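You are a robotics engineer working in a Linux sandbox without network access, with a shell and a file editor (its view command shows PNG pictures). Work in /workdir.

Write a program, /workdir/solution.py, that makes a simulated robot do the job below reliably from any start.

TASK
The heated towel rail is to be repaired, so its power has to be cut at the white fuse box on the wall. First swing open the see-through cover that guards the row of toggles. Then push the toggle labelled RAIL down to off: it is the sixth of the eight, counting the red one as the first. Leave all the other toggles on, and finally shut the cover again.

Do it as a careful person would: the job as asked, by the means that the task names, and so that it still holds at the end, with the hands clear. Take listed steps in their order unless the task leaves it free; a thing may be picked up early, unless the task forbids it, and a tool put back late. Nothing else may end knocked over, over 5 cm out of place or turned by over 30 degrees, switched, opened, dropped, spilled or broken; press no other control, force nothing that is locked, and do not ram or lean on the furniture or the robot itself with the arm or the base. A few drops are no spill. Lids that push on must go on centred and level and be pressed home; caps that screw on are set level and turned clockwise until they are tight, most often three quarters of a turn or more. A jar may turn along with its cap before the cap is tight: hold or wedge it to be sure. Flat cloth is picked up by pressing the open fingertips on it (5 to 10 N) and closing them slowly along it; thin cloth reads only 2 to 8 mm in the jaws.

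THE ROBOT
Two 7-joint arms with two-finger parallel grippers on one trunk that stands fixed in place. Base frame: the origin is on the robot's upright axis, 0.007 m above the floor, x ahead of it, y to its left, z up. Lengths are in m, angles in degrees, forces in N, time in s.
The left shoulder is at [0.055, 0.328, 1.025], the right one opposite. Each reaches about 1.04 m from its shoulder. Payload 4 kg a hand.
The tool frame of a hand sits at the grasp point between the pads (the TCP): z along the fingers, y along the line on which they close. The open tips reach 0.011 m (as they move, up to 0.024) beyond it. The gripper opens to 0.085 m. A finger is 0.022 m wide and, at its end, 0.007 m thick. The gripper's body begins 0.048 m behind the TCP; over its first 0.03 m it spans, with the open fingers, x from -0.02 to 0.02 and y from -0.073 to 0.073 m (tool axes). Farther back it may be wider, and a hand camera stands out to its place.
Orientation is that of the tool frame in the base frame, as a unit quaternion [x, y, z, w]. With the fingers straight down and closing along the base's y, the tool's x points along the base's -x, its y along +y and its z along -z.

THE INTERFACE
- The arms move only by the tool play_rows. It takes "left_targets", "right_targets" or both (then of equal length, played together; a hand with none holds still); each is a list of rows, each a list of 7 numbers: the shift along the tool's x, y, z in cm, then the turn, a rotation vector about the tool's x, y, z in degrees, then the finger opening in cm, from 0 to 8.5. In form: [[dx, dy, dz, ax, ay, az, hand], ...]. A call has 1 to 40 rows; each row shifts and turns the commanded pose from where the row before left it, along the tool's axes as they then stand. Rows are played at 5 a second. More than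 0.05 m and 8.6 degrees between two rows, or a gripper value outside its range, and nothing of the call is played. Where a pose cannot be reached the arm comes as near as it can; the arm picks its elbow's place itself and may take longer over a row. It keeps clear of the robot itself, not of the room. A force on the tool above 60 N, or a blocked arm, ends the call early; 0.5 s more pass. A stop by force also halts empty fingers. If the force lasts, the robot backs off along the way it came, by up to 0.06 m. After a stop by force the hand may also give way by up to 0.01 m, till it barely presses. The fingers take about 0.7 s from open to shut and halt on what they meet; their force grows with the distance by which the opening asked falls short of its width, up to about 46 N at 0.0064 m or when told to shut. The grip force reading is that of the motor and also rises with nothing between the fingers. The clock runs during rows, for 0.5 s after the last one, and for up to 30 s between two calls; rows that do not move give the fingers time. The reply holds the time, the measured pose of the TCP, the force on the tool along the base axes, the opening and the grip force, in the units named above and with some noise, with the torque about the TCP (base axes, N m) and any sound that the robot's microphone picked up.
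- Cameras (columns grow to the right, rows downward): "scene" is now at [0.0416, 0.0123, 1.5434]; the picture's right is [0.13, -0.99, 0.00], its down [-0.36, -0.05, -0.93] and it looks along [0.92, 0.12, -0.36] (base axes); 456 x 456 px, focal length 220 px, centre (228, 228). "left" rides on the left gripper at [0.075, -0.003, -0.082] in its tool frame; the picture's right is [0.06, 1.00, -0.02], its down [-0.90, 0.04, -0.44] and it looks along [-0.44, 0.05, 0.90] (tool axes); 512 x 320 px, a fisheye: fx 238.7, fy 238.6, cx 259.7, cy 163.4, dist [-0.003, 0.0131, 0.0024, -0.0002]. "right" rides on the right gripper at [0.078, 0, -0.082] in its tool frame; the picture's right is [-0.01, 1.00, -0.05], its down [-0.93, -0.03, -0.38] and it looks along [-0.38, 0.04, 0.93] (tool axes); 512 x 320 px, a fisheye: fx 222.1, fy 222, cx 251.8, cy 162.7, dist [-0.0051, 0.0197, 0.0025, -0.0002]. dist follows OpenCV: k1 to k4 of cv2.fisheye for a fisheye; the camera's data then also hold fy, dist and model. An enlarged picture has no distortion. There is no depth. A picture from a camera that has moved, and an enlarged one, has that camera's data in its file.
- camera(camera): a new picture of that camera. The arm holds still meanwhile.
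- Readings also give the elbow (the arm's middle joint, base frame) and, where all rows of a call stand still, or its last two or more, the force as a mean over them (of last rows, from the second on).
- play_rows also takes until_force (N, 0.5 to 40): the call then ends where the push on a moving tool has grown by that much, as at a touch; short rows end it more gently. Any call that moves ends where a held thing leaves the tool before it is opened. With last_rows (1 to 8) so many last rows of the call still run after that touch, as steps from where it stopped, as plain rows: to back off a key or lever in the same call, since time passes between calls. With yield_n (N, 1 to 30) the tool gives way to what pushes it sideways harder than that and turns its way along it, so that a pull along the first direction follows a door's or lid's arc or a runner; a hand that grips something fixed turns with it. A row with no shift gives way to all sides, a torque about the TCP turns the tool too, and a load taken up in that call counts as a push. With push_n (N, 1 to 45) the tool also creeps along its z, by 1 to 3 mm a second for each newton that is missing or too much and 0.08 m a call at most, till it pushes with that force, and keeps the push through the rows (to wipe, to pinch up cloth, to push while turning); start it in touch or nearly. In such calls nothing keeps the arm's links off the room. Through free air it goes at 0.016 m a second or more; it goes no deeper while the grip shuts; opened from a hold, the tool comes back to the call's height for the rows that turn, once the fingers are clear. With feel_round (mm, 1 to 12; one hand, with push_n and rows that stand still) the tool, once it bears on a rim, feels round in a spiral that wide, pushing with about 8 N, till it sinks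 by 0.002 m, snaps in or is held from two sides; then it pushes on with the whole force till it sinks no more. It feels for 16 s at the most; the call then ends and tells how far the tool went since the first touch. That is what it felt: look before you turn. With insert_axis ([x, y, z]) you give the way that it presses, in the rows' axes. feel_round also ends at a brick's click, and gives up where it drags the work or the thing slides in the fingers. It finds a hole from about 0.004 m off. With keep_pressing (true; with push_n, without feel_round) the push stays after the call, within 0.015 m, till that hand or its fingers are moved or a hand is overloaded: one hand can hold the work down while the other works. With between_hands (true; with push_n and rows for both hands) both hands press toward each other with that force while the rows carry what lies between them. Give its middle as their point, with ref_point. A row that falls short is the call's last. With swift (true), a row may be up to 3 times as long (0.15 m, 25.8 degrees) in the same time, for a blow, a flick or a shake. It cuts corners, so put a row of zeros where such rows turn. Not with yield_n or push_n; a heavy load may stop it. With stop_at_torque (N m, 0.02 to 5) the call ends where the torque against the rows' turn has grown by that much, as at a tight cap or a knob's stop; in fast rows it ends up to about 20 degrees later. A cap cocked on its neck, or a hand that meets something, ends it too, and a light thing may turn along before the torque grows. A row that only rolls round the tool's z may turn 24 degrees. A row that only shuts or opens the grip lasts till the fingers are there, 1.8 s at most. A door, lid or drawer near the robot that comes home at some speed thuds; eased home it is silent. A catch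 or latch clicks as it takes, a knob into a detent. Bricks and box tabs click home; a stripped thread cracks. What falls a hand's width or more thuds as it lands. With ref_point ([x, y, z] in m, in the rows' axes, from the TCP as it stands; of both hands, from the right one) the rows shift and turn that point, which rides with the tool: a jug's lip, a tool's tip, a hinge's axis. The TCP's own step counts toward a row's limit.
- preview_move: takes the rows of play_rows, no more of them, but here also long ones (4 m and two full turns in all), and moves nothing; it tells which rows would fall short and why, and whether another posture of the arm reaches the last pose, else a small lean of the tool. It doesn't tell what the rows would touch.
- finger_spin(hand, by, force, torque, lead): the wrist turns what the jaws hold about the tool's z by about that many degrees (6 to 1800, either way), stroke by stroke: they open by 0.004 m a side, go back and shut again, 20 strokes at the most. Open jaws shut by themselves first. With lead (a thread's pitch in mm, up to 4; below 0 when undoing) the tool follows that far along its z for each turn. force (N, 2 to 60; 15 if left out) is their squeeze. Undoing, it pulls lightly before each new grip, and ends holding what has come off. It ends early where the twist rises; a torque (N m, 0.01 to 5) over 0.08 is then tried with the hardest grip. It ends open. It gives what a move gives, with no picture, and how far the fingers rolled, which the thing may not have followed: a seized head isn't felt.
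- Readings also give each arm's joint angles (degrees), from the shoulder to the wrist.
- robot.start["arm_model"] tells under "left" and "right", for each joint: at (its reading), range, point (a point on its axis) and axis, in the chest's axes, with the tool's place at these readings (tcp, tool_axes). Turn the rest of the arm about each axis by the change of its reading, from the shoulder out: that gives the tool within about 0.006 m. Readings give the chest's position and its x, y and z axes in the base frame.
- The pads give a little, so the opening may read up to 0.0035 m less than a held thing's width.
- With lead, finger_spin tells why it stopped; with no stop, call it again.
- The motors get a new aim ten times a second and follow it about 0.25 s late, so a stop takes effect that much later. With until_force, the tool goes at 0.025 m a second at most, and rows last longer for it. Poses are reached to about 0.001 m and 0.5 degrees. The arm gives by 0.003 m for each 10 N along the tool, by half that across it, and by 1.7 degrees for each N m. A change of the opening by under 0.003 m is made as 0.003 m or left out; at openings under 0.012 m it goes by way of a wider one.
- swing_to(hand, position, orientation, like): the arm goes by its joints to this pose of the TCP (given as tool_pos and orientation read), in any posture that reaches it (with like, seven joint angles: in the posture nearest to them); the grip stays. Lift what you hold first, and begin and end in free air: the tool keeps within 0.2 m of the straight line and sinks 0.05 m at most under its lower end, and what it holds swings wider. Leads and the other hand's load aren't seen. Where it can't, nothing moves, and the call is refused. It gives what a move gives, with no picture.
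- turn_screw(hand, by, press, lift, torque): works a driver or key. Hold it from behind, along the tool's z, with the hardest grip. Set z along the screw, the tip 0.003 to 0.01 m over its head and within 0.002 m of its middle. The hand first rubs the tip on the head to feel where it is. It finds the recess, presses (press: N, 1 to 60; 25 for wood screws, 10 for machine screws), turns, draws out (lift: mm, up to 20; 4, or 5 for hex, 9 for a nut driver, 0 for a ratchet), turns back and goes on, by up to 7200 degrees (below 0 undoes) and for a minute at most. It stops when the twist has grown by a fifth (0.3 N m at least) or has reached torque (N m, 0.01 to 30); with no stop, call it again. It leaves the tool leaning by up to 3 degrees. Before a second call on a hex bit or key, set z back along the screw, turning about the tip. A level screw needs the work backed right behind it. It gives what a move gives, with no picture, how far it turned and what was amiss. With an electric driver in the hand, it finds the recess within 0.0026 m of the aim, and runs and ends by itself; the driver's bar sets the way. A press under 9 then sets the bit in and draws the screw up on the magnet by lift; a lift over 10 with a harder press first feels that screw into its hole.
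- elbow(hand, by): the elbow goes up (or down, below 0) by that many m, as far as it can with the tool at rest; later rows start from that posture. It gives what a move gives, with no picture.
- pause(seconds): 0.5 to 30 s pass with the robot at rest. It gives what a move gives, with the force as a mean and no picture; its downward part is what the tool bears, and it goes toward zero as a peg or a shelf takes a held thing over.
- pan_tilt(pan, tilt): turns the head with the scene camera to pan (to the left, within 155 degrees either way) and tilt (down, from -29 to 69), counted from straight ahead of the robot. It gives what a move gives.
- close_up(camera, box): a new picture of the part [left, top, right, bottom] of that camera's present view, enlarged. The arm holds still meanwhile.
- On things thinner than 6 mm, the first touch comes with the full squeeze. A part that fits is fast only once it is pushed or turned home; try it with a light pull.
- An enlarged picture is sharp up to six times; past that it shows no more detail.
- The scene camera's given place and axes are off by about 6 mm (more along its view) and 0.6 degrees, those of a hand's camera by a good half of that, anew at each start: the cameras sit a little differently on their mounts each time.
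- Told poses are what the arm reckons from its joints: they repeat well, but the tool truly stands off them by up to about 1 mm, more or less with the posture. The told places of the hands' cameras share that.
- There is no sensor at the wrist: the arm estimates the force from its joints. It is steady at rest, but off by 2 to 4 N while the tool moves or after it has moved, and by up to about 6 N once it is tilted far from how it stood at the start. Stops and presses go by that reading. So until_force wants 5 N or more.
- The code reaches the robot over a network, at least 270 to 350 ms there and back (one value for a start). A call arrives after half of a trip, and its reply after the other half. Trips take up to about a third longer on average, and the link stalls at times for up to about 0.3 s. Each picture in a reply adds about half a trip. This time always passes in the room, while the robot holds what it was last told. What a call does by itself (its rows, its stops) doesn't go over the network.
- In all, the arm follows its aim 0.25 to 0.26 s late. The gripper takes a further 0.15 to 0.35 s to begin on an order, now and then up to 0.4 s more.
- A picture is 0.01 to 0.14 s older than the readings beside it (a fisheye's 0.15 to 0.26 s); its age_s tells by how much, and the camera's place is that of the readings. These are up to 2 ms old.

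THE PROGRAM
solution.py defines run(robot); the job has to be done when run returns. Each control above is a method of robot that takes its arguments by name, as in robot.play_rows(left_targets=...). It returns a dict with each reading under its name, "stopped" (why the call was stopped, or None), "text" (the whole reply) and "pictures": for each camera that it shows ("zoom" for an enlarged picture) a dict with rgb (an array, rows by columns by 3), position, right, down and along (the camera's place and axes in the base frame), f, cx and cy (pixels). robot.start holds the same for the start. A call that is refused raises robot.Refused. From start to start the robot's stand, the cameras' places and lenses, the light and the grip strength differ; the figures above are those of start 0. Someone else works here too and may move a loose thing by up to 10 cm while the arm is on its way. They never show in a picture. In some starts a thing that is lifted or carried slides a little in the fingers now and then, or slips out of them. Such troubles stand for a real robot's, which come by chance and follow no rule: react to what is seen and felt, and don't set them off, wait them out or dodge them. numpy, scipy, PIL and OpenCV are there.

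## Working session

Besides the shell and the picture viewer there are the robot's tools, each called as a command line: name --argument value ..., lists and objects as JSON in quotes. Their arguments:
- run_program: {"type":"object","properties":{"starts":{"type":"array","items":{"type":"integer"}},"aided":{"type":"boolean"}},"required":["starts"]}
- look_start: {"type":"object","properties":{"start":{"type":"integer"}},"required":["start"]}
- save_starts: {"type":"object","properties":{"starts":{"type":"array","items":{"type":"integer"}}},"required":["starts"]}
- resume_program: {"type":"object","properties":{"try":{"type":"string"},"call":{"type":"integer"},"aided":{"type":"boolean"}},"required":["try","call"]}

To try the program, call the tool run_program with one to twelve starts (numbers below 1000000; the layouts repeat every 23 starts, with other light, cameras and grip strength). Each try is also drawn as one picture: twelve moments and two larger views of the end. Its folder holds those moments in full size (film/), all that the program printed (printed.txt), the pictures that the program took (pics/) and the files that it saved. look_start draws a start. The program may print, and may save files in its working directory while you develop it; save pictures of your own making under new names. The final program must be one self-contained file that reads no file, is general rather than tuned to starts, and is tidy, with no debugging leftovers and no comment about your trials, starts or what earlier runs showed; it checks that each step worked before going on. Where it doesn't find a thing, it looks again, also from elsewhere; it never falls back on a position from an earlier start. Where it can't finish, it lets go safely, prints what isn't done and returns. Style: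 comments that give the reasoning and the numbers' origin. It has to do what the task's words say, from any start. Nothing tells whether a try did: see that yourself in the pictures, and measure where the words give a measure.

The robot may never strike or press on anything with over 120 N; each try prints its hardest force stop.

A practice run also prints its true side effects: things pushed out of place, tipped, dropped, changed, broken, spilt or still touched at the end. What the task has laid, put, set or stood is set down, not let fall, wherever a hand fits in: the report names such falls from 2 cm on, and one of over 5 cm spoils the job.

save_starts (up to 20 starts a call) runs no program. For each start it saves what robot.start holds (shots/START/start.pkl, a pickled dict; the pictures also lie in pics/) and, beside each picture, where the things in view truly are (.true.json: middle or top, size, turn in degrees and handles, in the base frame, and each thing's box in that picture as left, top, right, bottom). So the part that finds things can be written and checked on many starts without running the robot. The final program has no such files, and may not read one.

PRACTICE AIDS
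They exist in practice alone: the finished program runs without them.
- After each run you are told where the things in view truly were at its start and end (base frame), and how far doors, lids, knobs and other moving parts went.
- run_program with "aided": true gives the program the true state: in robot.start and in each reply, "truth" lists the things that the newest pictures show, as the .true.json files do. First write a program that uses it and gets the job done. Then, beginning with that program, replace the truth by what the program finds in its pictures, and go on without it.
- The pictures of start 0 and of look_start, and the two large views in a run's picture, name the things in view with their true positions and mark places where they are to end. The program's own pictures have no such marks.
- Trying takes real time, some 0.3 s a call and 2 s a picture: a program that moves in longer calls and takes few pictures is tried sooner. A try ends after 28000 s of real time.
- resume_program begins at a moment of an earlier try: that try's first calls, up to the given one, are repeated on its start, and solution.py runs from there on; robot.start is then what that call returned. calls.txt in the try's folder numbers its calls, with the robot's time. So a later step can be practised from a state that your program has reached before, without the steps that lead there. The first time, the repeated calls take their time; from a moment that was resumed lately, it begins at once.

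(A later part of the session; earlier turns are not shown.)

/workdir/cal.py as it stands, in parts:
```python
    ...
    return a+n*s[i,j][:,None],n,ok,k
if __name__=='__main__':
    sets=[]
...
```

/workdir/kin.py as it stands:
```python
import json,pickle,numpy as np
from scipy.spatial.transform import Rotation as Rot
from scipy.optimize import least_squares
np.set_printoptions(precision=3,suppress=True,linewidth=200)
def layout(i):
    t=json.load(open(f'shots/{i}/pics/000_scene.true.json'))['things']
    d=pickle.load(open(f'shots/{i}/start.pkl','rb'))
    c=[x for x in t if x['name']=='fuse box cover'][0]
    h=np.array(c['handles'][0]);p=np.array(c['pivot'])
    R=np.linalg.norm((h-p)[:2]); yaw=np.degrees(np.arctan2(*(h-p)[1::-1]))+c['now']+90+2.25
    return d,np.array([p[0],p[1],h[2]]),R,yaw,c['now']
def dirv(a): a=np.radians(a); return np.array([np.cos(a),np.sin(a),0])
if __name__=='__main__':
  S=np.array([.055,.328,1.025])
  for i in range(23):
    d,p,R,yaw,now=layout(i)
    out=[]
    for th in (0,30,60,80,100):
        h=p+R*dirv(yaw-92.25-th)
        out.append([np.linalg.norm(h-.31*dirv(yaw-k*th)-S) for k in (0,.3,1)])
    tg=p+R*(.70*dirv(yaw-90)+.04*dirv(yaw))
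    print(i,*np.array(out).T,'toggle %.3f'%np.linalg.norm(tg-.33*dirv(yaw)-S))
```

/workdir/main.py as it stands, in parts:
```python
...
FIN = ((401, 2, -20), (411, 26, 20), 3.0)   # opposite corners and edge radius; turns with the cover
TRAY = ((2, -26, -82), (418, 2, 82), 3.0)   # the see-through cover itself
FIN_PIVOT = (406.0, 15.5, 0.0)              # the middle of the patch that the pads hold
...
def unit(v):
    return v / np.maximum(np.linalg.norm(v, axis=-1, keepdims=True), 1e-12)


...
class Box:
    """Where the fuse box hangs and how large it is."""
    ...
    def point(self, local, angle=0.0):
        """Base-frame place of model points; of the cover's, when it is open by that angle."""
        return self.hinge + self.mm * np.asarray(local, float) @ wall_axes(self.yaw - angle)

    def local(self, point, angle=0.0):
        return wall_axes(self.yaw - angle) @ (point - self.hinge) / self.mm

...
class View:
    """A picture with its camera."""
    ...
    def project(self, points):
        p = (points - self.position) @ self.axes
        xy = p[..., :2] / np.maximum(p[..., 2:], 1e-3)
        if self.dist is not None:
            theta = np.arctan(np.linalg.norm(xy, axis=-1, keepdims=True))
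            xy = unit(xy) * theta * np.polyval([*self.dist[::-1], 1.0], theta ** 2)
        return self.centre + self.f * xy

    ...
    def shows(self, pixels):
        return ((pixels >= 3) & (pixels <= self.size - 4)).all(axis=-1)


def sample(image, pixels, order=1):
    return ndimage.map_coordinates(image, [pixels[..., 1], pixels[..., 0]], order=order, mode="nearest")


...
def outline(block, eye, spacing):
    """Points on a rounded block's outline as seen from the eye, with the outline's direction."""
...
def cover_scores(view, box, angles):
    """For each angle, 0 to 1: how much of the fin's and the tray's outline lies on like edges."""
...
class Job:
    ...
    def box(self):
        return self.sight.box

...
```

View /workdir/runs/009_start0/film.png

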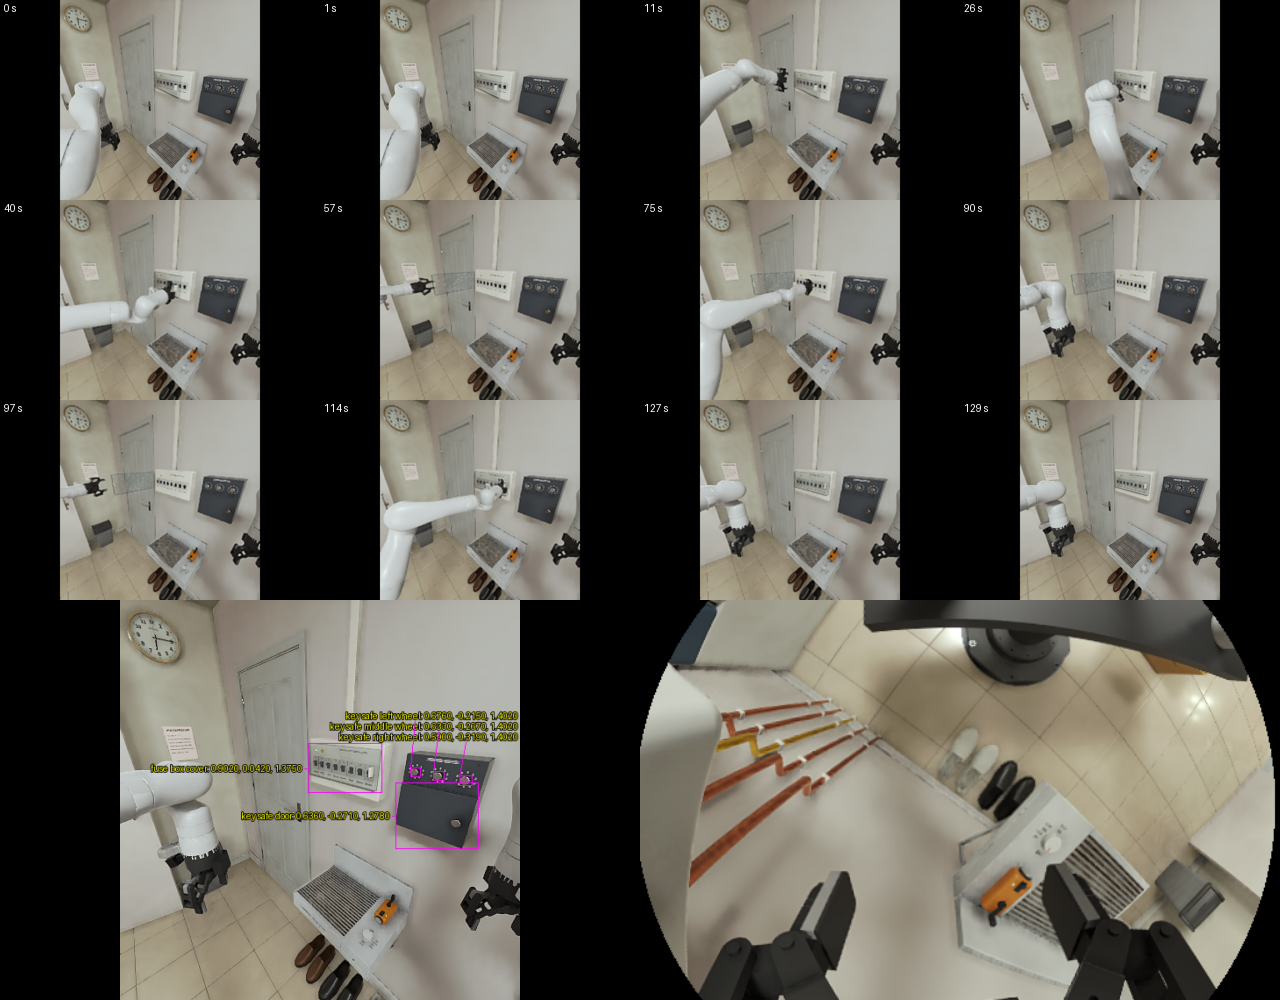

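```bash
cd /workdir && cat > cv.py <<'E'
import sys,pickle,numpy as np,cv2
from main import *
def items(run,kind):
    return [d for d in pickle.load(open(f'runs/{run}/data.pkl','rb')) if d[0]==kind]
def mk(d):
    v=View(*d[1]); v.position,v.axes=d[2]; return v,Box(*d[3])
def draw(d,ang=None):
    v,b=mk(d); im=d[1][1]['rgb'][...,::-1].copy(); ang=d[5] if ang is None else ang
    im=cv2.resize(im,(512,512)); k=512/v.size[0]
    for blk,sp,c in ((FIN,6,(0,0,255)),(TRAY,10,(0,200,0))):
        p,_=outline(blk,b.local(v.position,ang),sp)
        for q in v.project(b.point(p,ang))*k: cv2.circle(im,(int(round(q[0])),int(round(q[1]))),1,c,-1)
    cv2.putText(im,f'{d[1][0]} {ang}',(5,20),0,.6,(255,0,0),2)
    return im
def grid(ims,n):
    ims=ims+[ims[0]*0]*(-len(ims)%n)
    cv2.imwrite('m0.png',np.vstack([np.hstack(ims[i:i+n]) for i in range(0,len(ims),n)]))
if __name__=='__main__':
    ims=[]
    for a in sys.argv[1:]:
        r,k=a.split(':'); ims.append(draw(items(r,'cover')[int(k)]))
    grid(ims,3)
E
python3 cv.py 009_start0:2 009_start11:4 009_start16:2 009_start0:3 009_start11:3 009_start16:3; grep -A3 -B3 SWING runs/009_start1[16]/log.txt | cut -c25-190
```

```text
-TAKE right True
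-   r 7  t 85.4 [406.6, 42.3, 0.6] F [-1.0, -3.0, -4.0] w 0.0421 q [51, 37, 99, 54, 131, -32, -86] el [575, 559, -156] 2.4 0.0148
-   r 18  t 90.0 [283.3, 312.4, 0.7] F [5.0, -3.0, -1.0] w 0.0421 q [80, 51, 126, 47, 142, -55, -113] el [538, 708, -223] 45.0 0.0148
:SWING right 46.0 True felt 44.6 true 45.0
-   r 1  t 91.6 [274.3, 314.6, -0.5] F [-5.0, -4.0, -4.0] w 0.068 q [82, 50, 124, 50, 140, -51, -110] el [547, 715, -217] 45.9 0.0148
-   r 6  t 93.7 [300.7, 359.4, 0.1] F [-3.0, -3.0, -4.0] w 0.068 q [86, 52, 130, 50, 143, -59, -113] el [552, 743, -229] 45.9 0.0148
-   r 22  t 99.3 [644.1, 357.0, -368.4] F [-1.0, 0.0, 1.0] w 0.085 q [79, 28, 119, 95, 155, -98, -51] el [646, 649, -119] 45.9 0.0148

-   l 1  t 116.4 [273.0, 312.6, 0.6] F [-2.0, 0.0, 1.0] w 0.0421 q [-94, -34, -80, 60, -63, 31, -69] el [507, 810, -143] 45.9 0.0148
-TAKE left True
-   l 20  t 121.4 [-42.5, 416.2, 0.9] F [6.0, 7.0, 7.0] w 0.0421 q [-168, -27, -117, 49, -107, 68, -25] el [259, 782, -119] 94.0 0.0148
:SWING left 95.0 True felt 93.6 true 94.0
-   l 1  t 123.5 [-52.2, 414.5, -0.8] F [1.0, -0.0, 2.0] w 0.068 q [-163, -27, -114, 52, -104, 62, -25] el [275, 781, -116] 94.4 0.0148
-   l 6  t 125.6 [-54.2, 471.2, 0.9] F [-1.0, 1.0, 0.0] w 0.068 q [-154, -19, -109, 62, -96, 58, -23] el [314, 821, -95] 94.4 0.0148
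-   l 20  t 130.7 [145.7, 730.2, -368.8] F [-1.0, -0.0, -0.0] w 0.0853 q [-131, -1, -125, 90, 0, 88, -84] el [349, 947, -71] 94.4 0.0148

-TAKE left True
-   l 7  t 49.5 [405.3, 43.1, 0.6] F [1.0, -9.0, 3.0] w 0.0427 q [-80, -13, -47, 78, -25, 20, -75] el [615, 566, -101] 2.4 0.0149
-   l 36  t 57.6 [-11.5, 418.0, 0.7] F [5.0, -1.0, 6.0] w 0.0427 q [53, -42, 107, 17, -28, 84, -39] el [292, 661, -190] 89.7 0.0149
:SWING left 90.0 True felt 89.4 true 89.7
-   l 1  t 60.5 [-11.1, 417.9, 0.6] F [2.0, -7.0, 1.0] w 0.0683 q [53, -42, 107, 17, -28, 84, -39] el [292, 662, -189] 89.6 0.0149
-   l 6  t 62.8 [-19.1, 471.6, 0.8] F [1.0, -7.0, 0.0] w 0.0683 q [24, -31, 100, 50, -35, 58, -33] el [414, 702, -143] 89.6 0.0149
-   l 30  t 69.6 [547.2, 328.5, -385.1] F [-1.0, 0.0, 1.0] w 0.0851 q [-57, -16, -38, 100, -10, 92, -71] el [611, 612, -106] 89.6 0.0149

-   l 20 12 t 122.5 [399.6, 31.7, 0.3] F [1.0, -1.0, 2.0] w 0.0427 q [-81, -11, -51, 77, -13, 19, -86] el [599, 561, -97] -0.0 -0.0 heard: click stopped in row 10 (le
-   l 30 25 t 124.4 [399.6, 31.1, 0.6] F [2.0, -1.0, 4.0] w 0.0427 q [-81, -10, -52, 77, -12, 19, -86] el [597, 561, -97] -0.0 -0.0 stopped in row 5 (left hand): the 
-   l 39 40 t 127.1 [399.3, 25.9, 0.7] F [3.0, 7.0, 0.0] w 0.0427 q [-85, -10, -56, 76, -10, 19, -89] el [597, 555, -96] -0.0 -0.0 stopped in row 9 (left hand): the f
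:SWING left 0.0 True felt -0.1 true -0.0
-   l 1  t 129.2 [399.2, 24.9, -0.1] F [1.0, -6.0, 0.0] w 0.0683 q [-85, -10, -56, 76, -10, 19, -89] el [596, 555, -96] -0.0 -0.0
-   l 6  t 131.3 [426.9, 78.1, -0.3] F [1.0, -7.0, 2.0] w 0.0683 q [-65, -18, -34, 82, -20, 22, -81] el [628, 602, -109] -0.0 -0.0
-   l 20  t 136.2 [545.9, 324.9, -385.8] F [-2.0, -0.0, 1.0] w 0.0851 q [-43, -14, -30, 100, -7, 91, -76] el [579, 617, -102] -0.0 -0.0
```

View /workdir/m0.png

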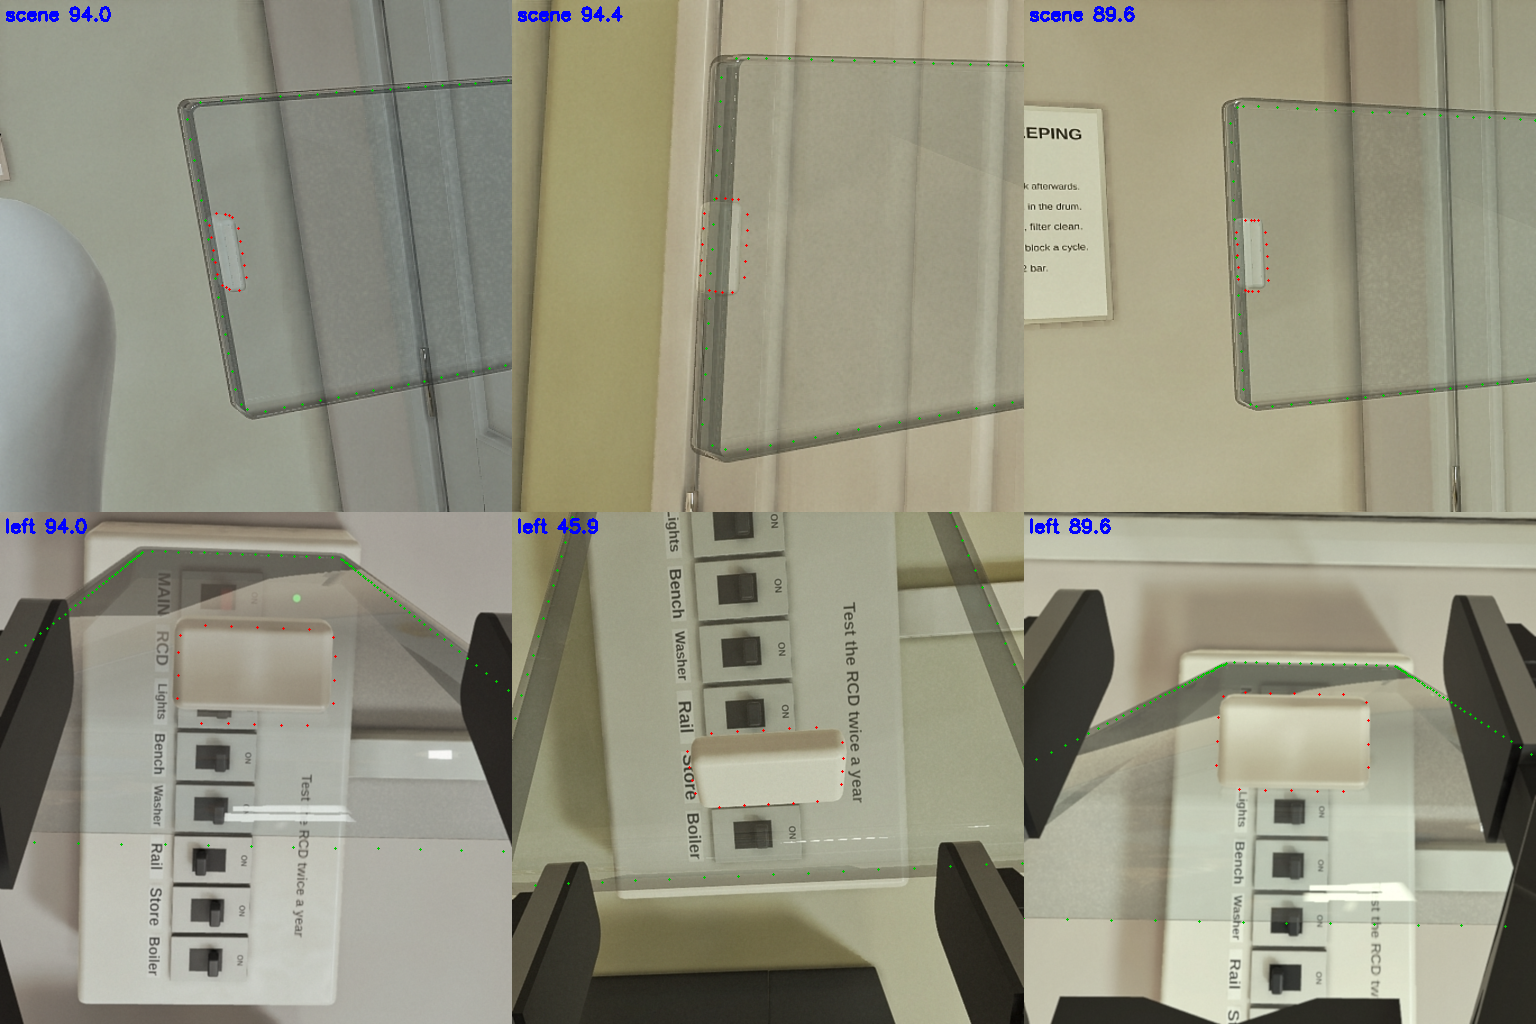

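```bash
cd /workdir && cat > cs.py <<'E'
import sys,glob,time
from cv import *
def scores2(view, box, angles, play=3.0, pen=0.012):
    smooth = cv2.GaussianBlur(view.grey, (0, 0), 1.0)
    gx, gy = (cv2.Sobel(smooth, cv2.CV_32F, *d) / (8 * (cv2.blur(smooth, (15, 15)) + 10))
              for d in ((1, 0), (0, 1)))
    edges = cv2.Canny((gx * 1e4).astype(np.int16), (gy * 1e4).astype(np.int16), 60, 120, L2gradient=True)
    distance, nearest = ndimage.distance_transform_edt(edges == 0, return_indices=True)
    normal = np.arctan2(gy, gx)[tuple(nearest)]
    out=np.zeros((len(angles),3))
    steps=np.arange(-play,play+.1)
    shifts=np.array([(a,b) for a in steps for b in steps])
    for k, angle in enumerate(angles):
        eye = box.local(view.position, angle)
        mm=view.f / np.linalg.norm(eye - FIN_PIVOT)
        tolerance = max(1.2, mm*.8)
        parts=[]
        for block, spacing, weight in ((FIN, 2.0, 0.6), (TRAY, 5.0, 0.4)):
            points, directions = outline(block, eye, spacing)
            pixels = view.project(box.point(points, angle))
            along = view.project(box.point(points + directions, angle)) - pixels
            seen = view.shows(pixels)
            pixels=pixels[seen]+mm*shifts[:,None]; along=along[seen]
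            alike = np.sin(sample(normal, pixels, order=0) - np.arctan2(along[:, 1], along[:, 0])) ** 16
            near = np.exp(-0.5 * (sample(distance, pixels) / tolerance) ** 2)
            parts.append((alike * near).sum(axis=1) / max(seen.sum(), 35))
        tot=(.6*parts[0]+.4*parts[1])*(1-pen*(shifts**2).sum(1))
        j=tot.argmax(); out[k]=tot[j],parts[0][j],parts[1][j]
    return out
if __name__=='__main__':
  for run in sys.argv[1:]:
    for k,d in enumerate(items(run,'cover')):
        v,b=mk(d); A=d[4]; t=time.time(); s0=cover_scores(v,b,A); t1=time.time(); s=scores2(v,b,A); j=s[:,0].argmax()
        eye=b.local(v.position,A[j])-FIN_PIVOT; sens=np.sqrt(1-unit(eye)[1]**2)
        print(run,k,d[1][0],'T' if A[0]-1<=d[5]<=A[-1]+1 else 'F','true',d[5],'old %.1f %.2f'%(A[s0.argmax()],s0.max()),'new %.1f'%A[j],np.round(s[j],2),'sens %.2f'%sens,'%.1f'%(time.time()-t1))
E
python3 cs.py 008_start0 008_start11 009_start0 009_start11 009_start16
```

```text
008_start0 0 scene T true 14.5 old 14.3 0.78 new 14.3 [0.74 0.73 0.75] sens 0.80 0.6
008_start0 1 scene T true 14.5 old 14.3 0.78 new 14.3 [0.75 0.75 0.73] sens 0.80 0.3
008_start0 2 left T true 14.5 old 11.5 0.62 new 14.2 [0.79 0.89 0.66] sens 0.12 0.1
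008_start0 3 scene F true 41.5 old 100.4 0.00 new 88.8 [0.01 0.01 0.  ] sens 0.38 0.3
008_start0 4 scene F true -0.0 old 98.6 0.00 new 98.1 [0.   0.   0.01] sens 0.24 0.3
008_start0 5 scene F true -0.0 old 100.3 0.00 new 88.8 [0. 0. 0.] sens 0.38 0.3
008_start0 6 scene F true -0.0 old 88.8 0.00 new 88.8 [0.   0.01 0.  ] sens 0.38 0.3
008_start11 0 scene T true 0.0 old -0.4 0.77 new -0.4 [0.74 0.83 0.6 ] sens 0.26 0.5
008_start11 1 scene T true 0.0 old -0.3 0.79 new -0.3 [0.75 0.84 0.61] sens 0.26 0.1
008_start11 2 right T true 0.0 old -0.2 0.72 new 0.4 [0.73 0.79 0.69] sens 0.16 0.1
008_start11 3 scene F true -0.0 old 43.0 0.46 new 39.2 [0.51 0.62 0.38] sens 0.94 0.4
008_start11 4 scene F true -0.0 old 51.1 0.45 new 39.2 [0.5  0.6  0.38] sens 0.94 0.4
008_start11 5 left F true -0.0 old 45.1 0.28 new 44.7 [0.31 0.45 0.21] sens 0.56 0.1
008_start11 6 scene F true -0.0 old 43.0 0.44 new 39.2 [0.51 0.61 0.38] sens 0.94 0.6
008_start11 7 scene F true -0.0 old 43.0 0.44 new 39.2 [0.51 0.62 0.38] sens 0.94 0.4
008_start11 8 left F true -0.0 old 43.6 0.26 new 40.1 [0.35 0.51 0.16] sens 0.45 0.1
008_start11 9 scene F true -0.0 old 39.0 0.48 new 39.2 [0.49 0.59 0.35] sens 0.94 0.3
008_start11 10 scene F true -0.0 old 39.1 0.48 new 39.2 [0.49 0.59 0.38] sens 0.94 0.4
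008_start11 11 left F true -0.0 old 36.2 0.40 new 36.2 [0.39 0.54 0.18] sens 0.41 0.1
008_start11 12 scene F true -0.0 old 39.1 0.48 new 39.2 [0.5  0.6  0.38] sens 0.94 0.3
008_start11 13 scene F true -0.0 old 39.1 0.48 new 39.2 [0.49 0.58 0.39] sens 0.94 0.4
008_start11 14 left F true -0.0 old 36.2 0.39 new 36.6 [0.39 0.54 0.19] sens 0.42 0.1
008_start11 15 scene F true -0.0 old 39.1 0.48 new 39.2 [0.51 0.62 0.38] sens 0.94 0.4
008_start11 16 scene F true -0.0 old 39.1 0.48 new 39.2 [0.49 0.58 0.38] sens 0.94 0.4
008_start11 17 left F true -0.0 old 36.2 0.40 new 36.2 [0.4  0.55 0.2 ] sens 0.41 0.1
008_start11 18 scene F true -0.0 old 39.1 0.49 new 39.2 [0.5  0.6  0.38] sens 0.94 0.3
008_start11 19 scene F true -0.0 old 39.1 0.49 new 39.2 [0.5  0.6  0.39] sens 0.94 0.3
009_start0 0 scene T true 14.5 old 14.3 0.78 new 14.4 [0.74 0.73 0.78] sens 0.80 0.6
009_start0 1 left T true 14.5 old 13.4 0.69 new 14.3 [0.81 0.92 0.69] sens 0.12 0.1
009_start0 2 scene T true 94.0 old 94.3 0.62 new 94.4 [0.65 0.7  0.65] sens 0.29 0.2
009_start0 3 left T true 94.0 old 94.5 0.55 new 94.2 [0.66 0.73 0.66] sens 0.97 0.2
009_start0 4 scene T true -0.0 old -0.1 0.83 new -0.3 [0.8  0.83 0.78] sens 0.56 0.1
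009_start11 0 scene T true 0.0 old -0.4 0.77 new -0.4 [0.74 0.83 0.59] sens 0.26 0.5
009_start11 1 right T true 0.0 old 1.3 0.68 new 0.6 [0.7  0.67 0.78] sens 0.15 0.1
009_start11 2 scene T true 45.9 old 46.0 0.68 new 45.9 [0.69 0.81 0.57] sens 0.99 0.3
009_start11 3 left T true 45.9 old 45.7 0.71 new 45.5 [0.75 0.84 0.66] sens 0.58 0.1
009_start11 4 scene T true 94.4 old 92.3 0.52 new 95.4 [0.53 0.54 0.56] sens 0.42 0.2
009_start11 5 scene F true 94.4 old -0.4 0.26 new -0.4 [0.29 0.48 0.  ] sens 0.25 0.5
009_start11 6 scene F true 94.4 old 25.1 0.41 new 25.3 [0.42 0.67 0.12] sens 0.74 0.8
009_start11 7 scene F true 94.4 old 51.0 0.39 new 50.9 [0.38 0.54 0.15] sens 1.00 0.9
009_start11 8 scene T true 94.4 old 92.3 0.53 new 95.3 [0.55 0.53 0.61] sens 0.42 0.7
009_start16 0 scene T true 0.0 old -0.1 0.72 new -0.4 [0.68 0.86 0.42] sens 0.51 0.5
009_start16 1 left T true 0.0 old 0.4 0.73 new 0.5 [0.72 0.7  0.76] sens 0.15 0.1
009_start16 2 scene T true 89.6 old 91.1 0.55 new 89.5 [0.59 0.58 0.69] sens 0.27 0.2
009_start16 3 left T true 89.6 old 89.9 0.70 new 89.9 [0.68 0.73 0.61] sens 0.98 0.2
009_start16 4 scene T true -0.0 old -0.1 0.71 new -0.4 [0.68 0.84 0.46] sens 0.50 0.1
```

```bash
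cd /workdir && cat > cs.py <<'E'
import sys,glob,time
from cv import *
def outline2(block, eye, spacing):
    low, high, radius = np.array(block[0]) + block[2], np.array(block[1]) - block[2], block[2]
    rim = []
    for axis, a, b in ((0, 1, 2), (1, 0, 2), (2, 0, 1)):
        count = max(int((high[axis] - low[axis]) / spacing), 1)
        for at_a, sees_a in ((low[a], eye[a] < low[a]), (high[a], eye[a] > high[a])):
            for at_b, sees_b in ((low[b], eye[b] < low[b]), (high[b], eye[b] > high[b])):
                if sees_a != sees_b:
                    edge = np.empty((count, 3))
                    edge[:, axis] = np.linspace(low[axis], high[axis], 2 * count + 1)[1::2]
                    edge[:, a], edge[:, b] = at_a, at_b
                    along=np.eye(3)[axis]
                    out = unit(np.cross(along, edge[0] - eye))
                    out *= np.sign(out @ (edge[0] - (low + high) / 2))
                    rim.append(edge[:,None] + radius * out + [np.zeros(3), along, out])
    return np.concatenate(rim) if rim else np.empty((0,3,3))
def scores2(view, box, angles, play=3.0, pen=0.012, s0=0.006, blur=0.7):
    mm=view.f / np.linalg.norm(box.local(view.position, angles.mean()) - FIN_PIVOT)
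    sg=max(blur*mm,1.0)
    smooth = cv2.GaussianBlur(view.grey, (0, 0), sg)
    gx, gy = (sg*cv2.Sobel(smooth, cv2.CV_32F, *d) / (8 * (cv2.blur(smooth, (15, 15)) + 10))
              for d in ((1, 0), (0, 1)))
    out=np.zeros((len(angles),3))
    steps=np.arange(-play,play+.1)
    shifts=np.array([(a,b) for a in steps for b in steps])
    for k, angle in enumerate(angles):
        eye = box.local(view.position, angle)
        parts=[]
        for block, spacing, pol in ((FIN, 2.0, -1), (TRAY, 5.0, 1)):
            P=view.project(box.point(outline2(block, eye, spacing), angle))
            P=P[view.shows(P[:,0])]
            along=unit(P[:,1]-P[:,0]); o=P[:,2]-P[:,0]; o=unit(o-along*(o*along).sum(1,keepdims=True))
            pixels=P[:,0]+mm*shifts[:,None]
            g=np.stack([sample(gx,pixels),sample(gy,pixels)],-1)
            s=np.maximum(pol*(g*o).sum(-1)-2*np.abs((g*along).sum(-1)),0)
            parts.append((s/(s+s0)).sum(axis=1) / max(len(P), 35))
        tot=np.sqrt(parts[0]*parts[1])*(1-pen*(shifts**2).sum(1))
        j=tot.argmax(); out[k]=tot[j],parts[0][j],parts[1][j]
    return out
if __name__=='__main__':
  for run in sys.argv[1:]:
    for k,d in enumerate(items(run,'cover')):
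        if run=='008_start11' and k>8 or run=='008_start0' and k>3: continue
        v,b=mk(d); A=d[4]; t1=time.time(); s=scores2(v,b,A); j=s[:,0].argmax()
        eye=b.local(v.position,A[j])-FIN_PIVOT; sens=np.sqrt(1-unit(eye)[1]**2)
        far=abs(A-A[j])>3
        print(run,k,d[1][0],'T' if A[0]-1<=d[5]<=A[-1]+1 else 'F','true',d[5],'new %.1f'%A[j],np.round(s[j],2),'far %.2f'%(s[far,0].max() if far.any() else 0),'sens %.2f'%sens)
E
python3 cs.py 008_start0 008_start11 009_start0 009_start11 009_start16
```

```text
008_start0 0 scene T true 14.5 new 14.2 [0.69 0.76 0.67] far 0.28 sens 0.80
008_start0 1 scene T true 14.5 new 14.2 [0.7  0.74 0.7 ] far 0.27 sens 0.80
008_start0 2 left T true 14.5 new 12.6 [0.22 0.62 0.08] far 0.22 sens 0.09
008_start0 3 scene F true 41.5 new 99.9 [0.03 0.05 0.02] far 0.03 sens 0.22
008_start11 0 scene T true 0.0 new 0.8 [0.53 0.82 0.48] far 0.40 sens 0.28
008_start11 1 scene T true 0.0 new -0.1 [0.47 0.63 0.39] far 0.37 sens 0.26
008_start11 2 right T true 0.0 new -0.1 [0.59 0.5  0.76] far 0.00 sens 0.17
008_start11 3 scene F true -0.0 new 39.2 [0.41 0.54 0.32] far 0.35 sens 0.94
008_start11 4 scene F true -0.0 new 39.2 [0.4  0.53 0.31] far 0.35 sens 0.94
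008_start11 5 left F true -0.0 new 45.0 [0.27 0.45 0.19] far 0.19 sens 0.57
008_start11 6 scene F true -0.0 new 39.2 [0.4  0.54 0.31] far 0.35 sens 0.94
008_start11 7 scene F true -0.0 new 39.2 [0.4  0.53 0.31] far 0.36 sens 0.94
008_start11 8 left F true -0.0 new 43.3 [0.24 0.42 0.18] far 0.16 sens 0.56
009_start0 0 scene T true 14.5 new 14.2 [0.69 0.76 0.66] far 0.28 sens 0.80
009_start0 1 left T true 14.5 new 14.6 [0.38 0.36 0.49] far 0.18 sens 0.13
009_start0 2 scene T true 94.0 new 95.3 [0.5  0.49 0.54] far 0.45 sens 0.28
009_start0 3 left T true 94.0 new 93.7 [0.58 0.61 0.61] far 0.41 sens 0.96
009_start0 4 scene T true -0.0 new -0.3 [0.72 0.78 0.68] far 0.45 sens 0.56
009_start11 0 scene T true 0.0 new 0.8 [0.53 0.82 0.48] far 0.40 sens 0.28
009_start11 1 right T true 0.0 new -0.3 [0.58 0.49 0.76] far 0.00 sens 0.16
009_start11 2 scene T true 45.9 new 45.9 [0.77 0.92 0.66] far 0.37 sens 0.99
009_start11 3 left T true 45.9 new 45.9 [0.52 0.56 0.48] far 0.15 sens 0.60
009_start11 4 scene T true 94.4 new 90.4 [0.48 0.48 0.54] far 0.44 sens 0.52
009_start11 5 scene F true 94.4 new 12.5 [0.16 0.38 0.07] far 0.13 sens 0.50
009_start11 6 scene F true 94.4 new 35.1 [0.26 0.54 0.13] far 0.25 sens 0.89
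009_start11 7 scene F true 94.4 new 52.2 [0.29 0.35 0.35] far 0.25 sens 1.00
009_start11 8 scene T true 94.4 new 90.4 [0.5  0.48 0.57] far 0.42 sens 0.51
009_start16 0 scene T true 0.0 new 2.7 [0.67 0.68 0.67] far 0.63 sens 0.57
009_start16 1 left T true 0.0 new -0.5 [0.58 0.45 0.79] far 0.49 sens 0.16
009_start16 2 scene T true 89.6 new 91.2 [0.45 0.42 0.54] far 0.31 sens 0.24
009_start16 3 left T true 89.6 new 89.7 [0.63 0.62 0.65] far 0.29 sens 0.98
009_start16 4 scene T true -0.0 new 2.7 [0.67 0.67 0.66] far 0.59 sens 0.57
```

```bash
cd /workdir && cat > geo.py <<'E'
from kin import *
from main import *
for i in range(23):
    d,p,R,yaw,now=layout(i); b=Box(p,yaw,R/.4055)
    e=b.local(np.array(d['pictures']['scene']['position']))
    print(i,'s%.2f'%b.scale,'now',now,'head',e.astype(int),'obl toggle %.0f fin %.0f'%(np.degrees(np.arctan2(e[0]-283,e[1]+20)),np.degrees(np.arctan2(e[0]-406,e[1]-15))),'L',b.local(np.array(d['left_tool_pos'])).astype(int),'R',b.local(np.array(d['right_tool_pos'])).astype(int))
E
python3 geo.py
```

```text
0 s0.97 now 14.5 head [805 664 174] obl toggle 37 fin 32 L [ 328  611 -253] R [ 864  171 -254]
1 s0.96 now 0.0 head [831 675 195] obl toggle 38 fin 33 L [ 351  673 -249] R [ 837  169 -249]
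2 s1.08 now 14.4 head [691 661  41] obl toggle 31 fin 24 L [ 248  676 -383] R [ 676  223 -382]
3 s0.93 now 0.0 head [814 693 232] obl toggle 37 fin 31 L [ 313  749 -206] R [ 763  188 -206]
4 s1.05 now 15.0 head [765 557  57] obl toggle 40 fin 34 L [ 323  599 -351] R [ 728  107 -352]
5 s0.94 now 11.8 head [792 643 238] obl toggle 38 fin 32 L [ 297  643 -218] R [ 797  131 -218]
6 s0.97 now 0.0 head [775 613 167] obl toggle 38 fin 32 L [ 306  548 -270] R [ 848  117 -270]
7 s1.03 now 14.5 head [755 679 107] obl toggle 34 fin 28 L [ 291  700 -324] R [ 738  226 -324]
8 s1.03 now 0.0 head [798 609  81] obl toggle 39 fin 33 L [ 344  655 -332] R [ 759  154 -332]
9 s1.06 now 0.0 head [632 726  54] obl toggle 25 fin 18 L [ 186  711 -355] R [ 653  282 -355]
10 s0.97 now 0.0 head [844 649 183] obl toggle 40 fin 35 L [ 364  667 -270] R [ 830  159 -269]
11 s1.06 now 0.0 head [595 776  63] obl toggle 21 fin 14 L [ 146  728 -369] R [ 641  337 -369]
12 s1.06 now 0.0 head [759 569  53] obl toggle 39 fin 33 L [ 327  554 -357] R [ 777  111 -357]
13 s0.95 now 15.3 head [817 669 206] obl toggle 38 fin 32 L [ 323  722 -241] R [ 770  176 -241]
14 s1.04 now 0.0 head [744 714  67] obl toggle 32 fin 26 L [ 286  726 -340] R [ 738  262 -340]
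15 s0.95 now 17.4 head [771 629 181] obl toggle 37 fin 31 L [ 293  567 -253] R [ 841  125 -253]
16 s1.07 now 0.0 head [753 606  27] obl toggle 37 fin 30 L [ 545  240 -385] R [1168  299 -385]
17 s1.07 now 0.0 head [760 622  48] obl toggle 37 fin 30 L [ 524  273 -365] R [1151  286 -365]
18 s0.95 now 16.4 head [617 719 211] obl toggle 24 fin 17 L [ 110  716 -236] R [ 625  228 -236]
19 s1.03 now 0.0 head [804 654  65] obl toggle 38 fin 32 L [ 343  702 -341] R [ 763  205 -341]
20 s1.04 now 15.1 head [771 578  86] obl toggle 39 fin 33 L [ 324  547 -333] R [ 807  117 -333]
21 s1.04 now 10.0 head [789 659  52] obl toggle 37 fin 31 L [ 342  701 -353] R [ 752  205 -353]
22 s1.05 now 16.8 head [755 573  61] obl toggle 39 fin 32 L [ 321  533 -351] R [ 799  110 -352]
```

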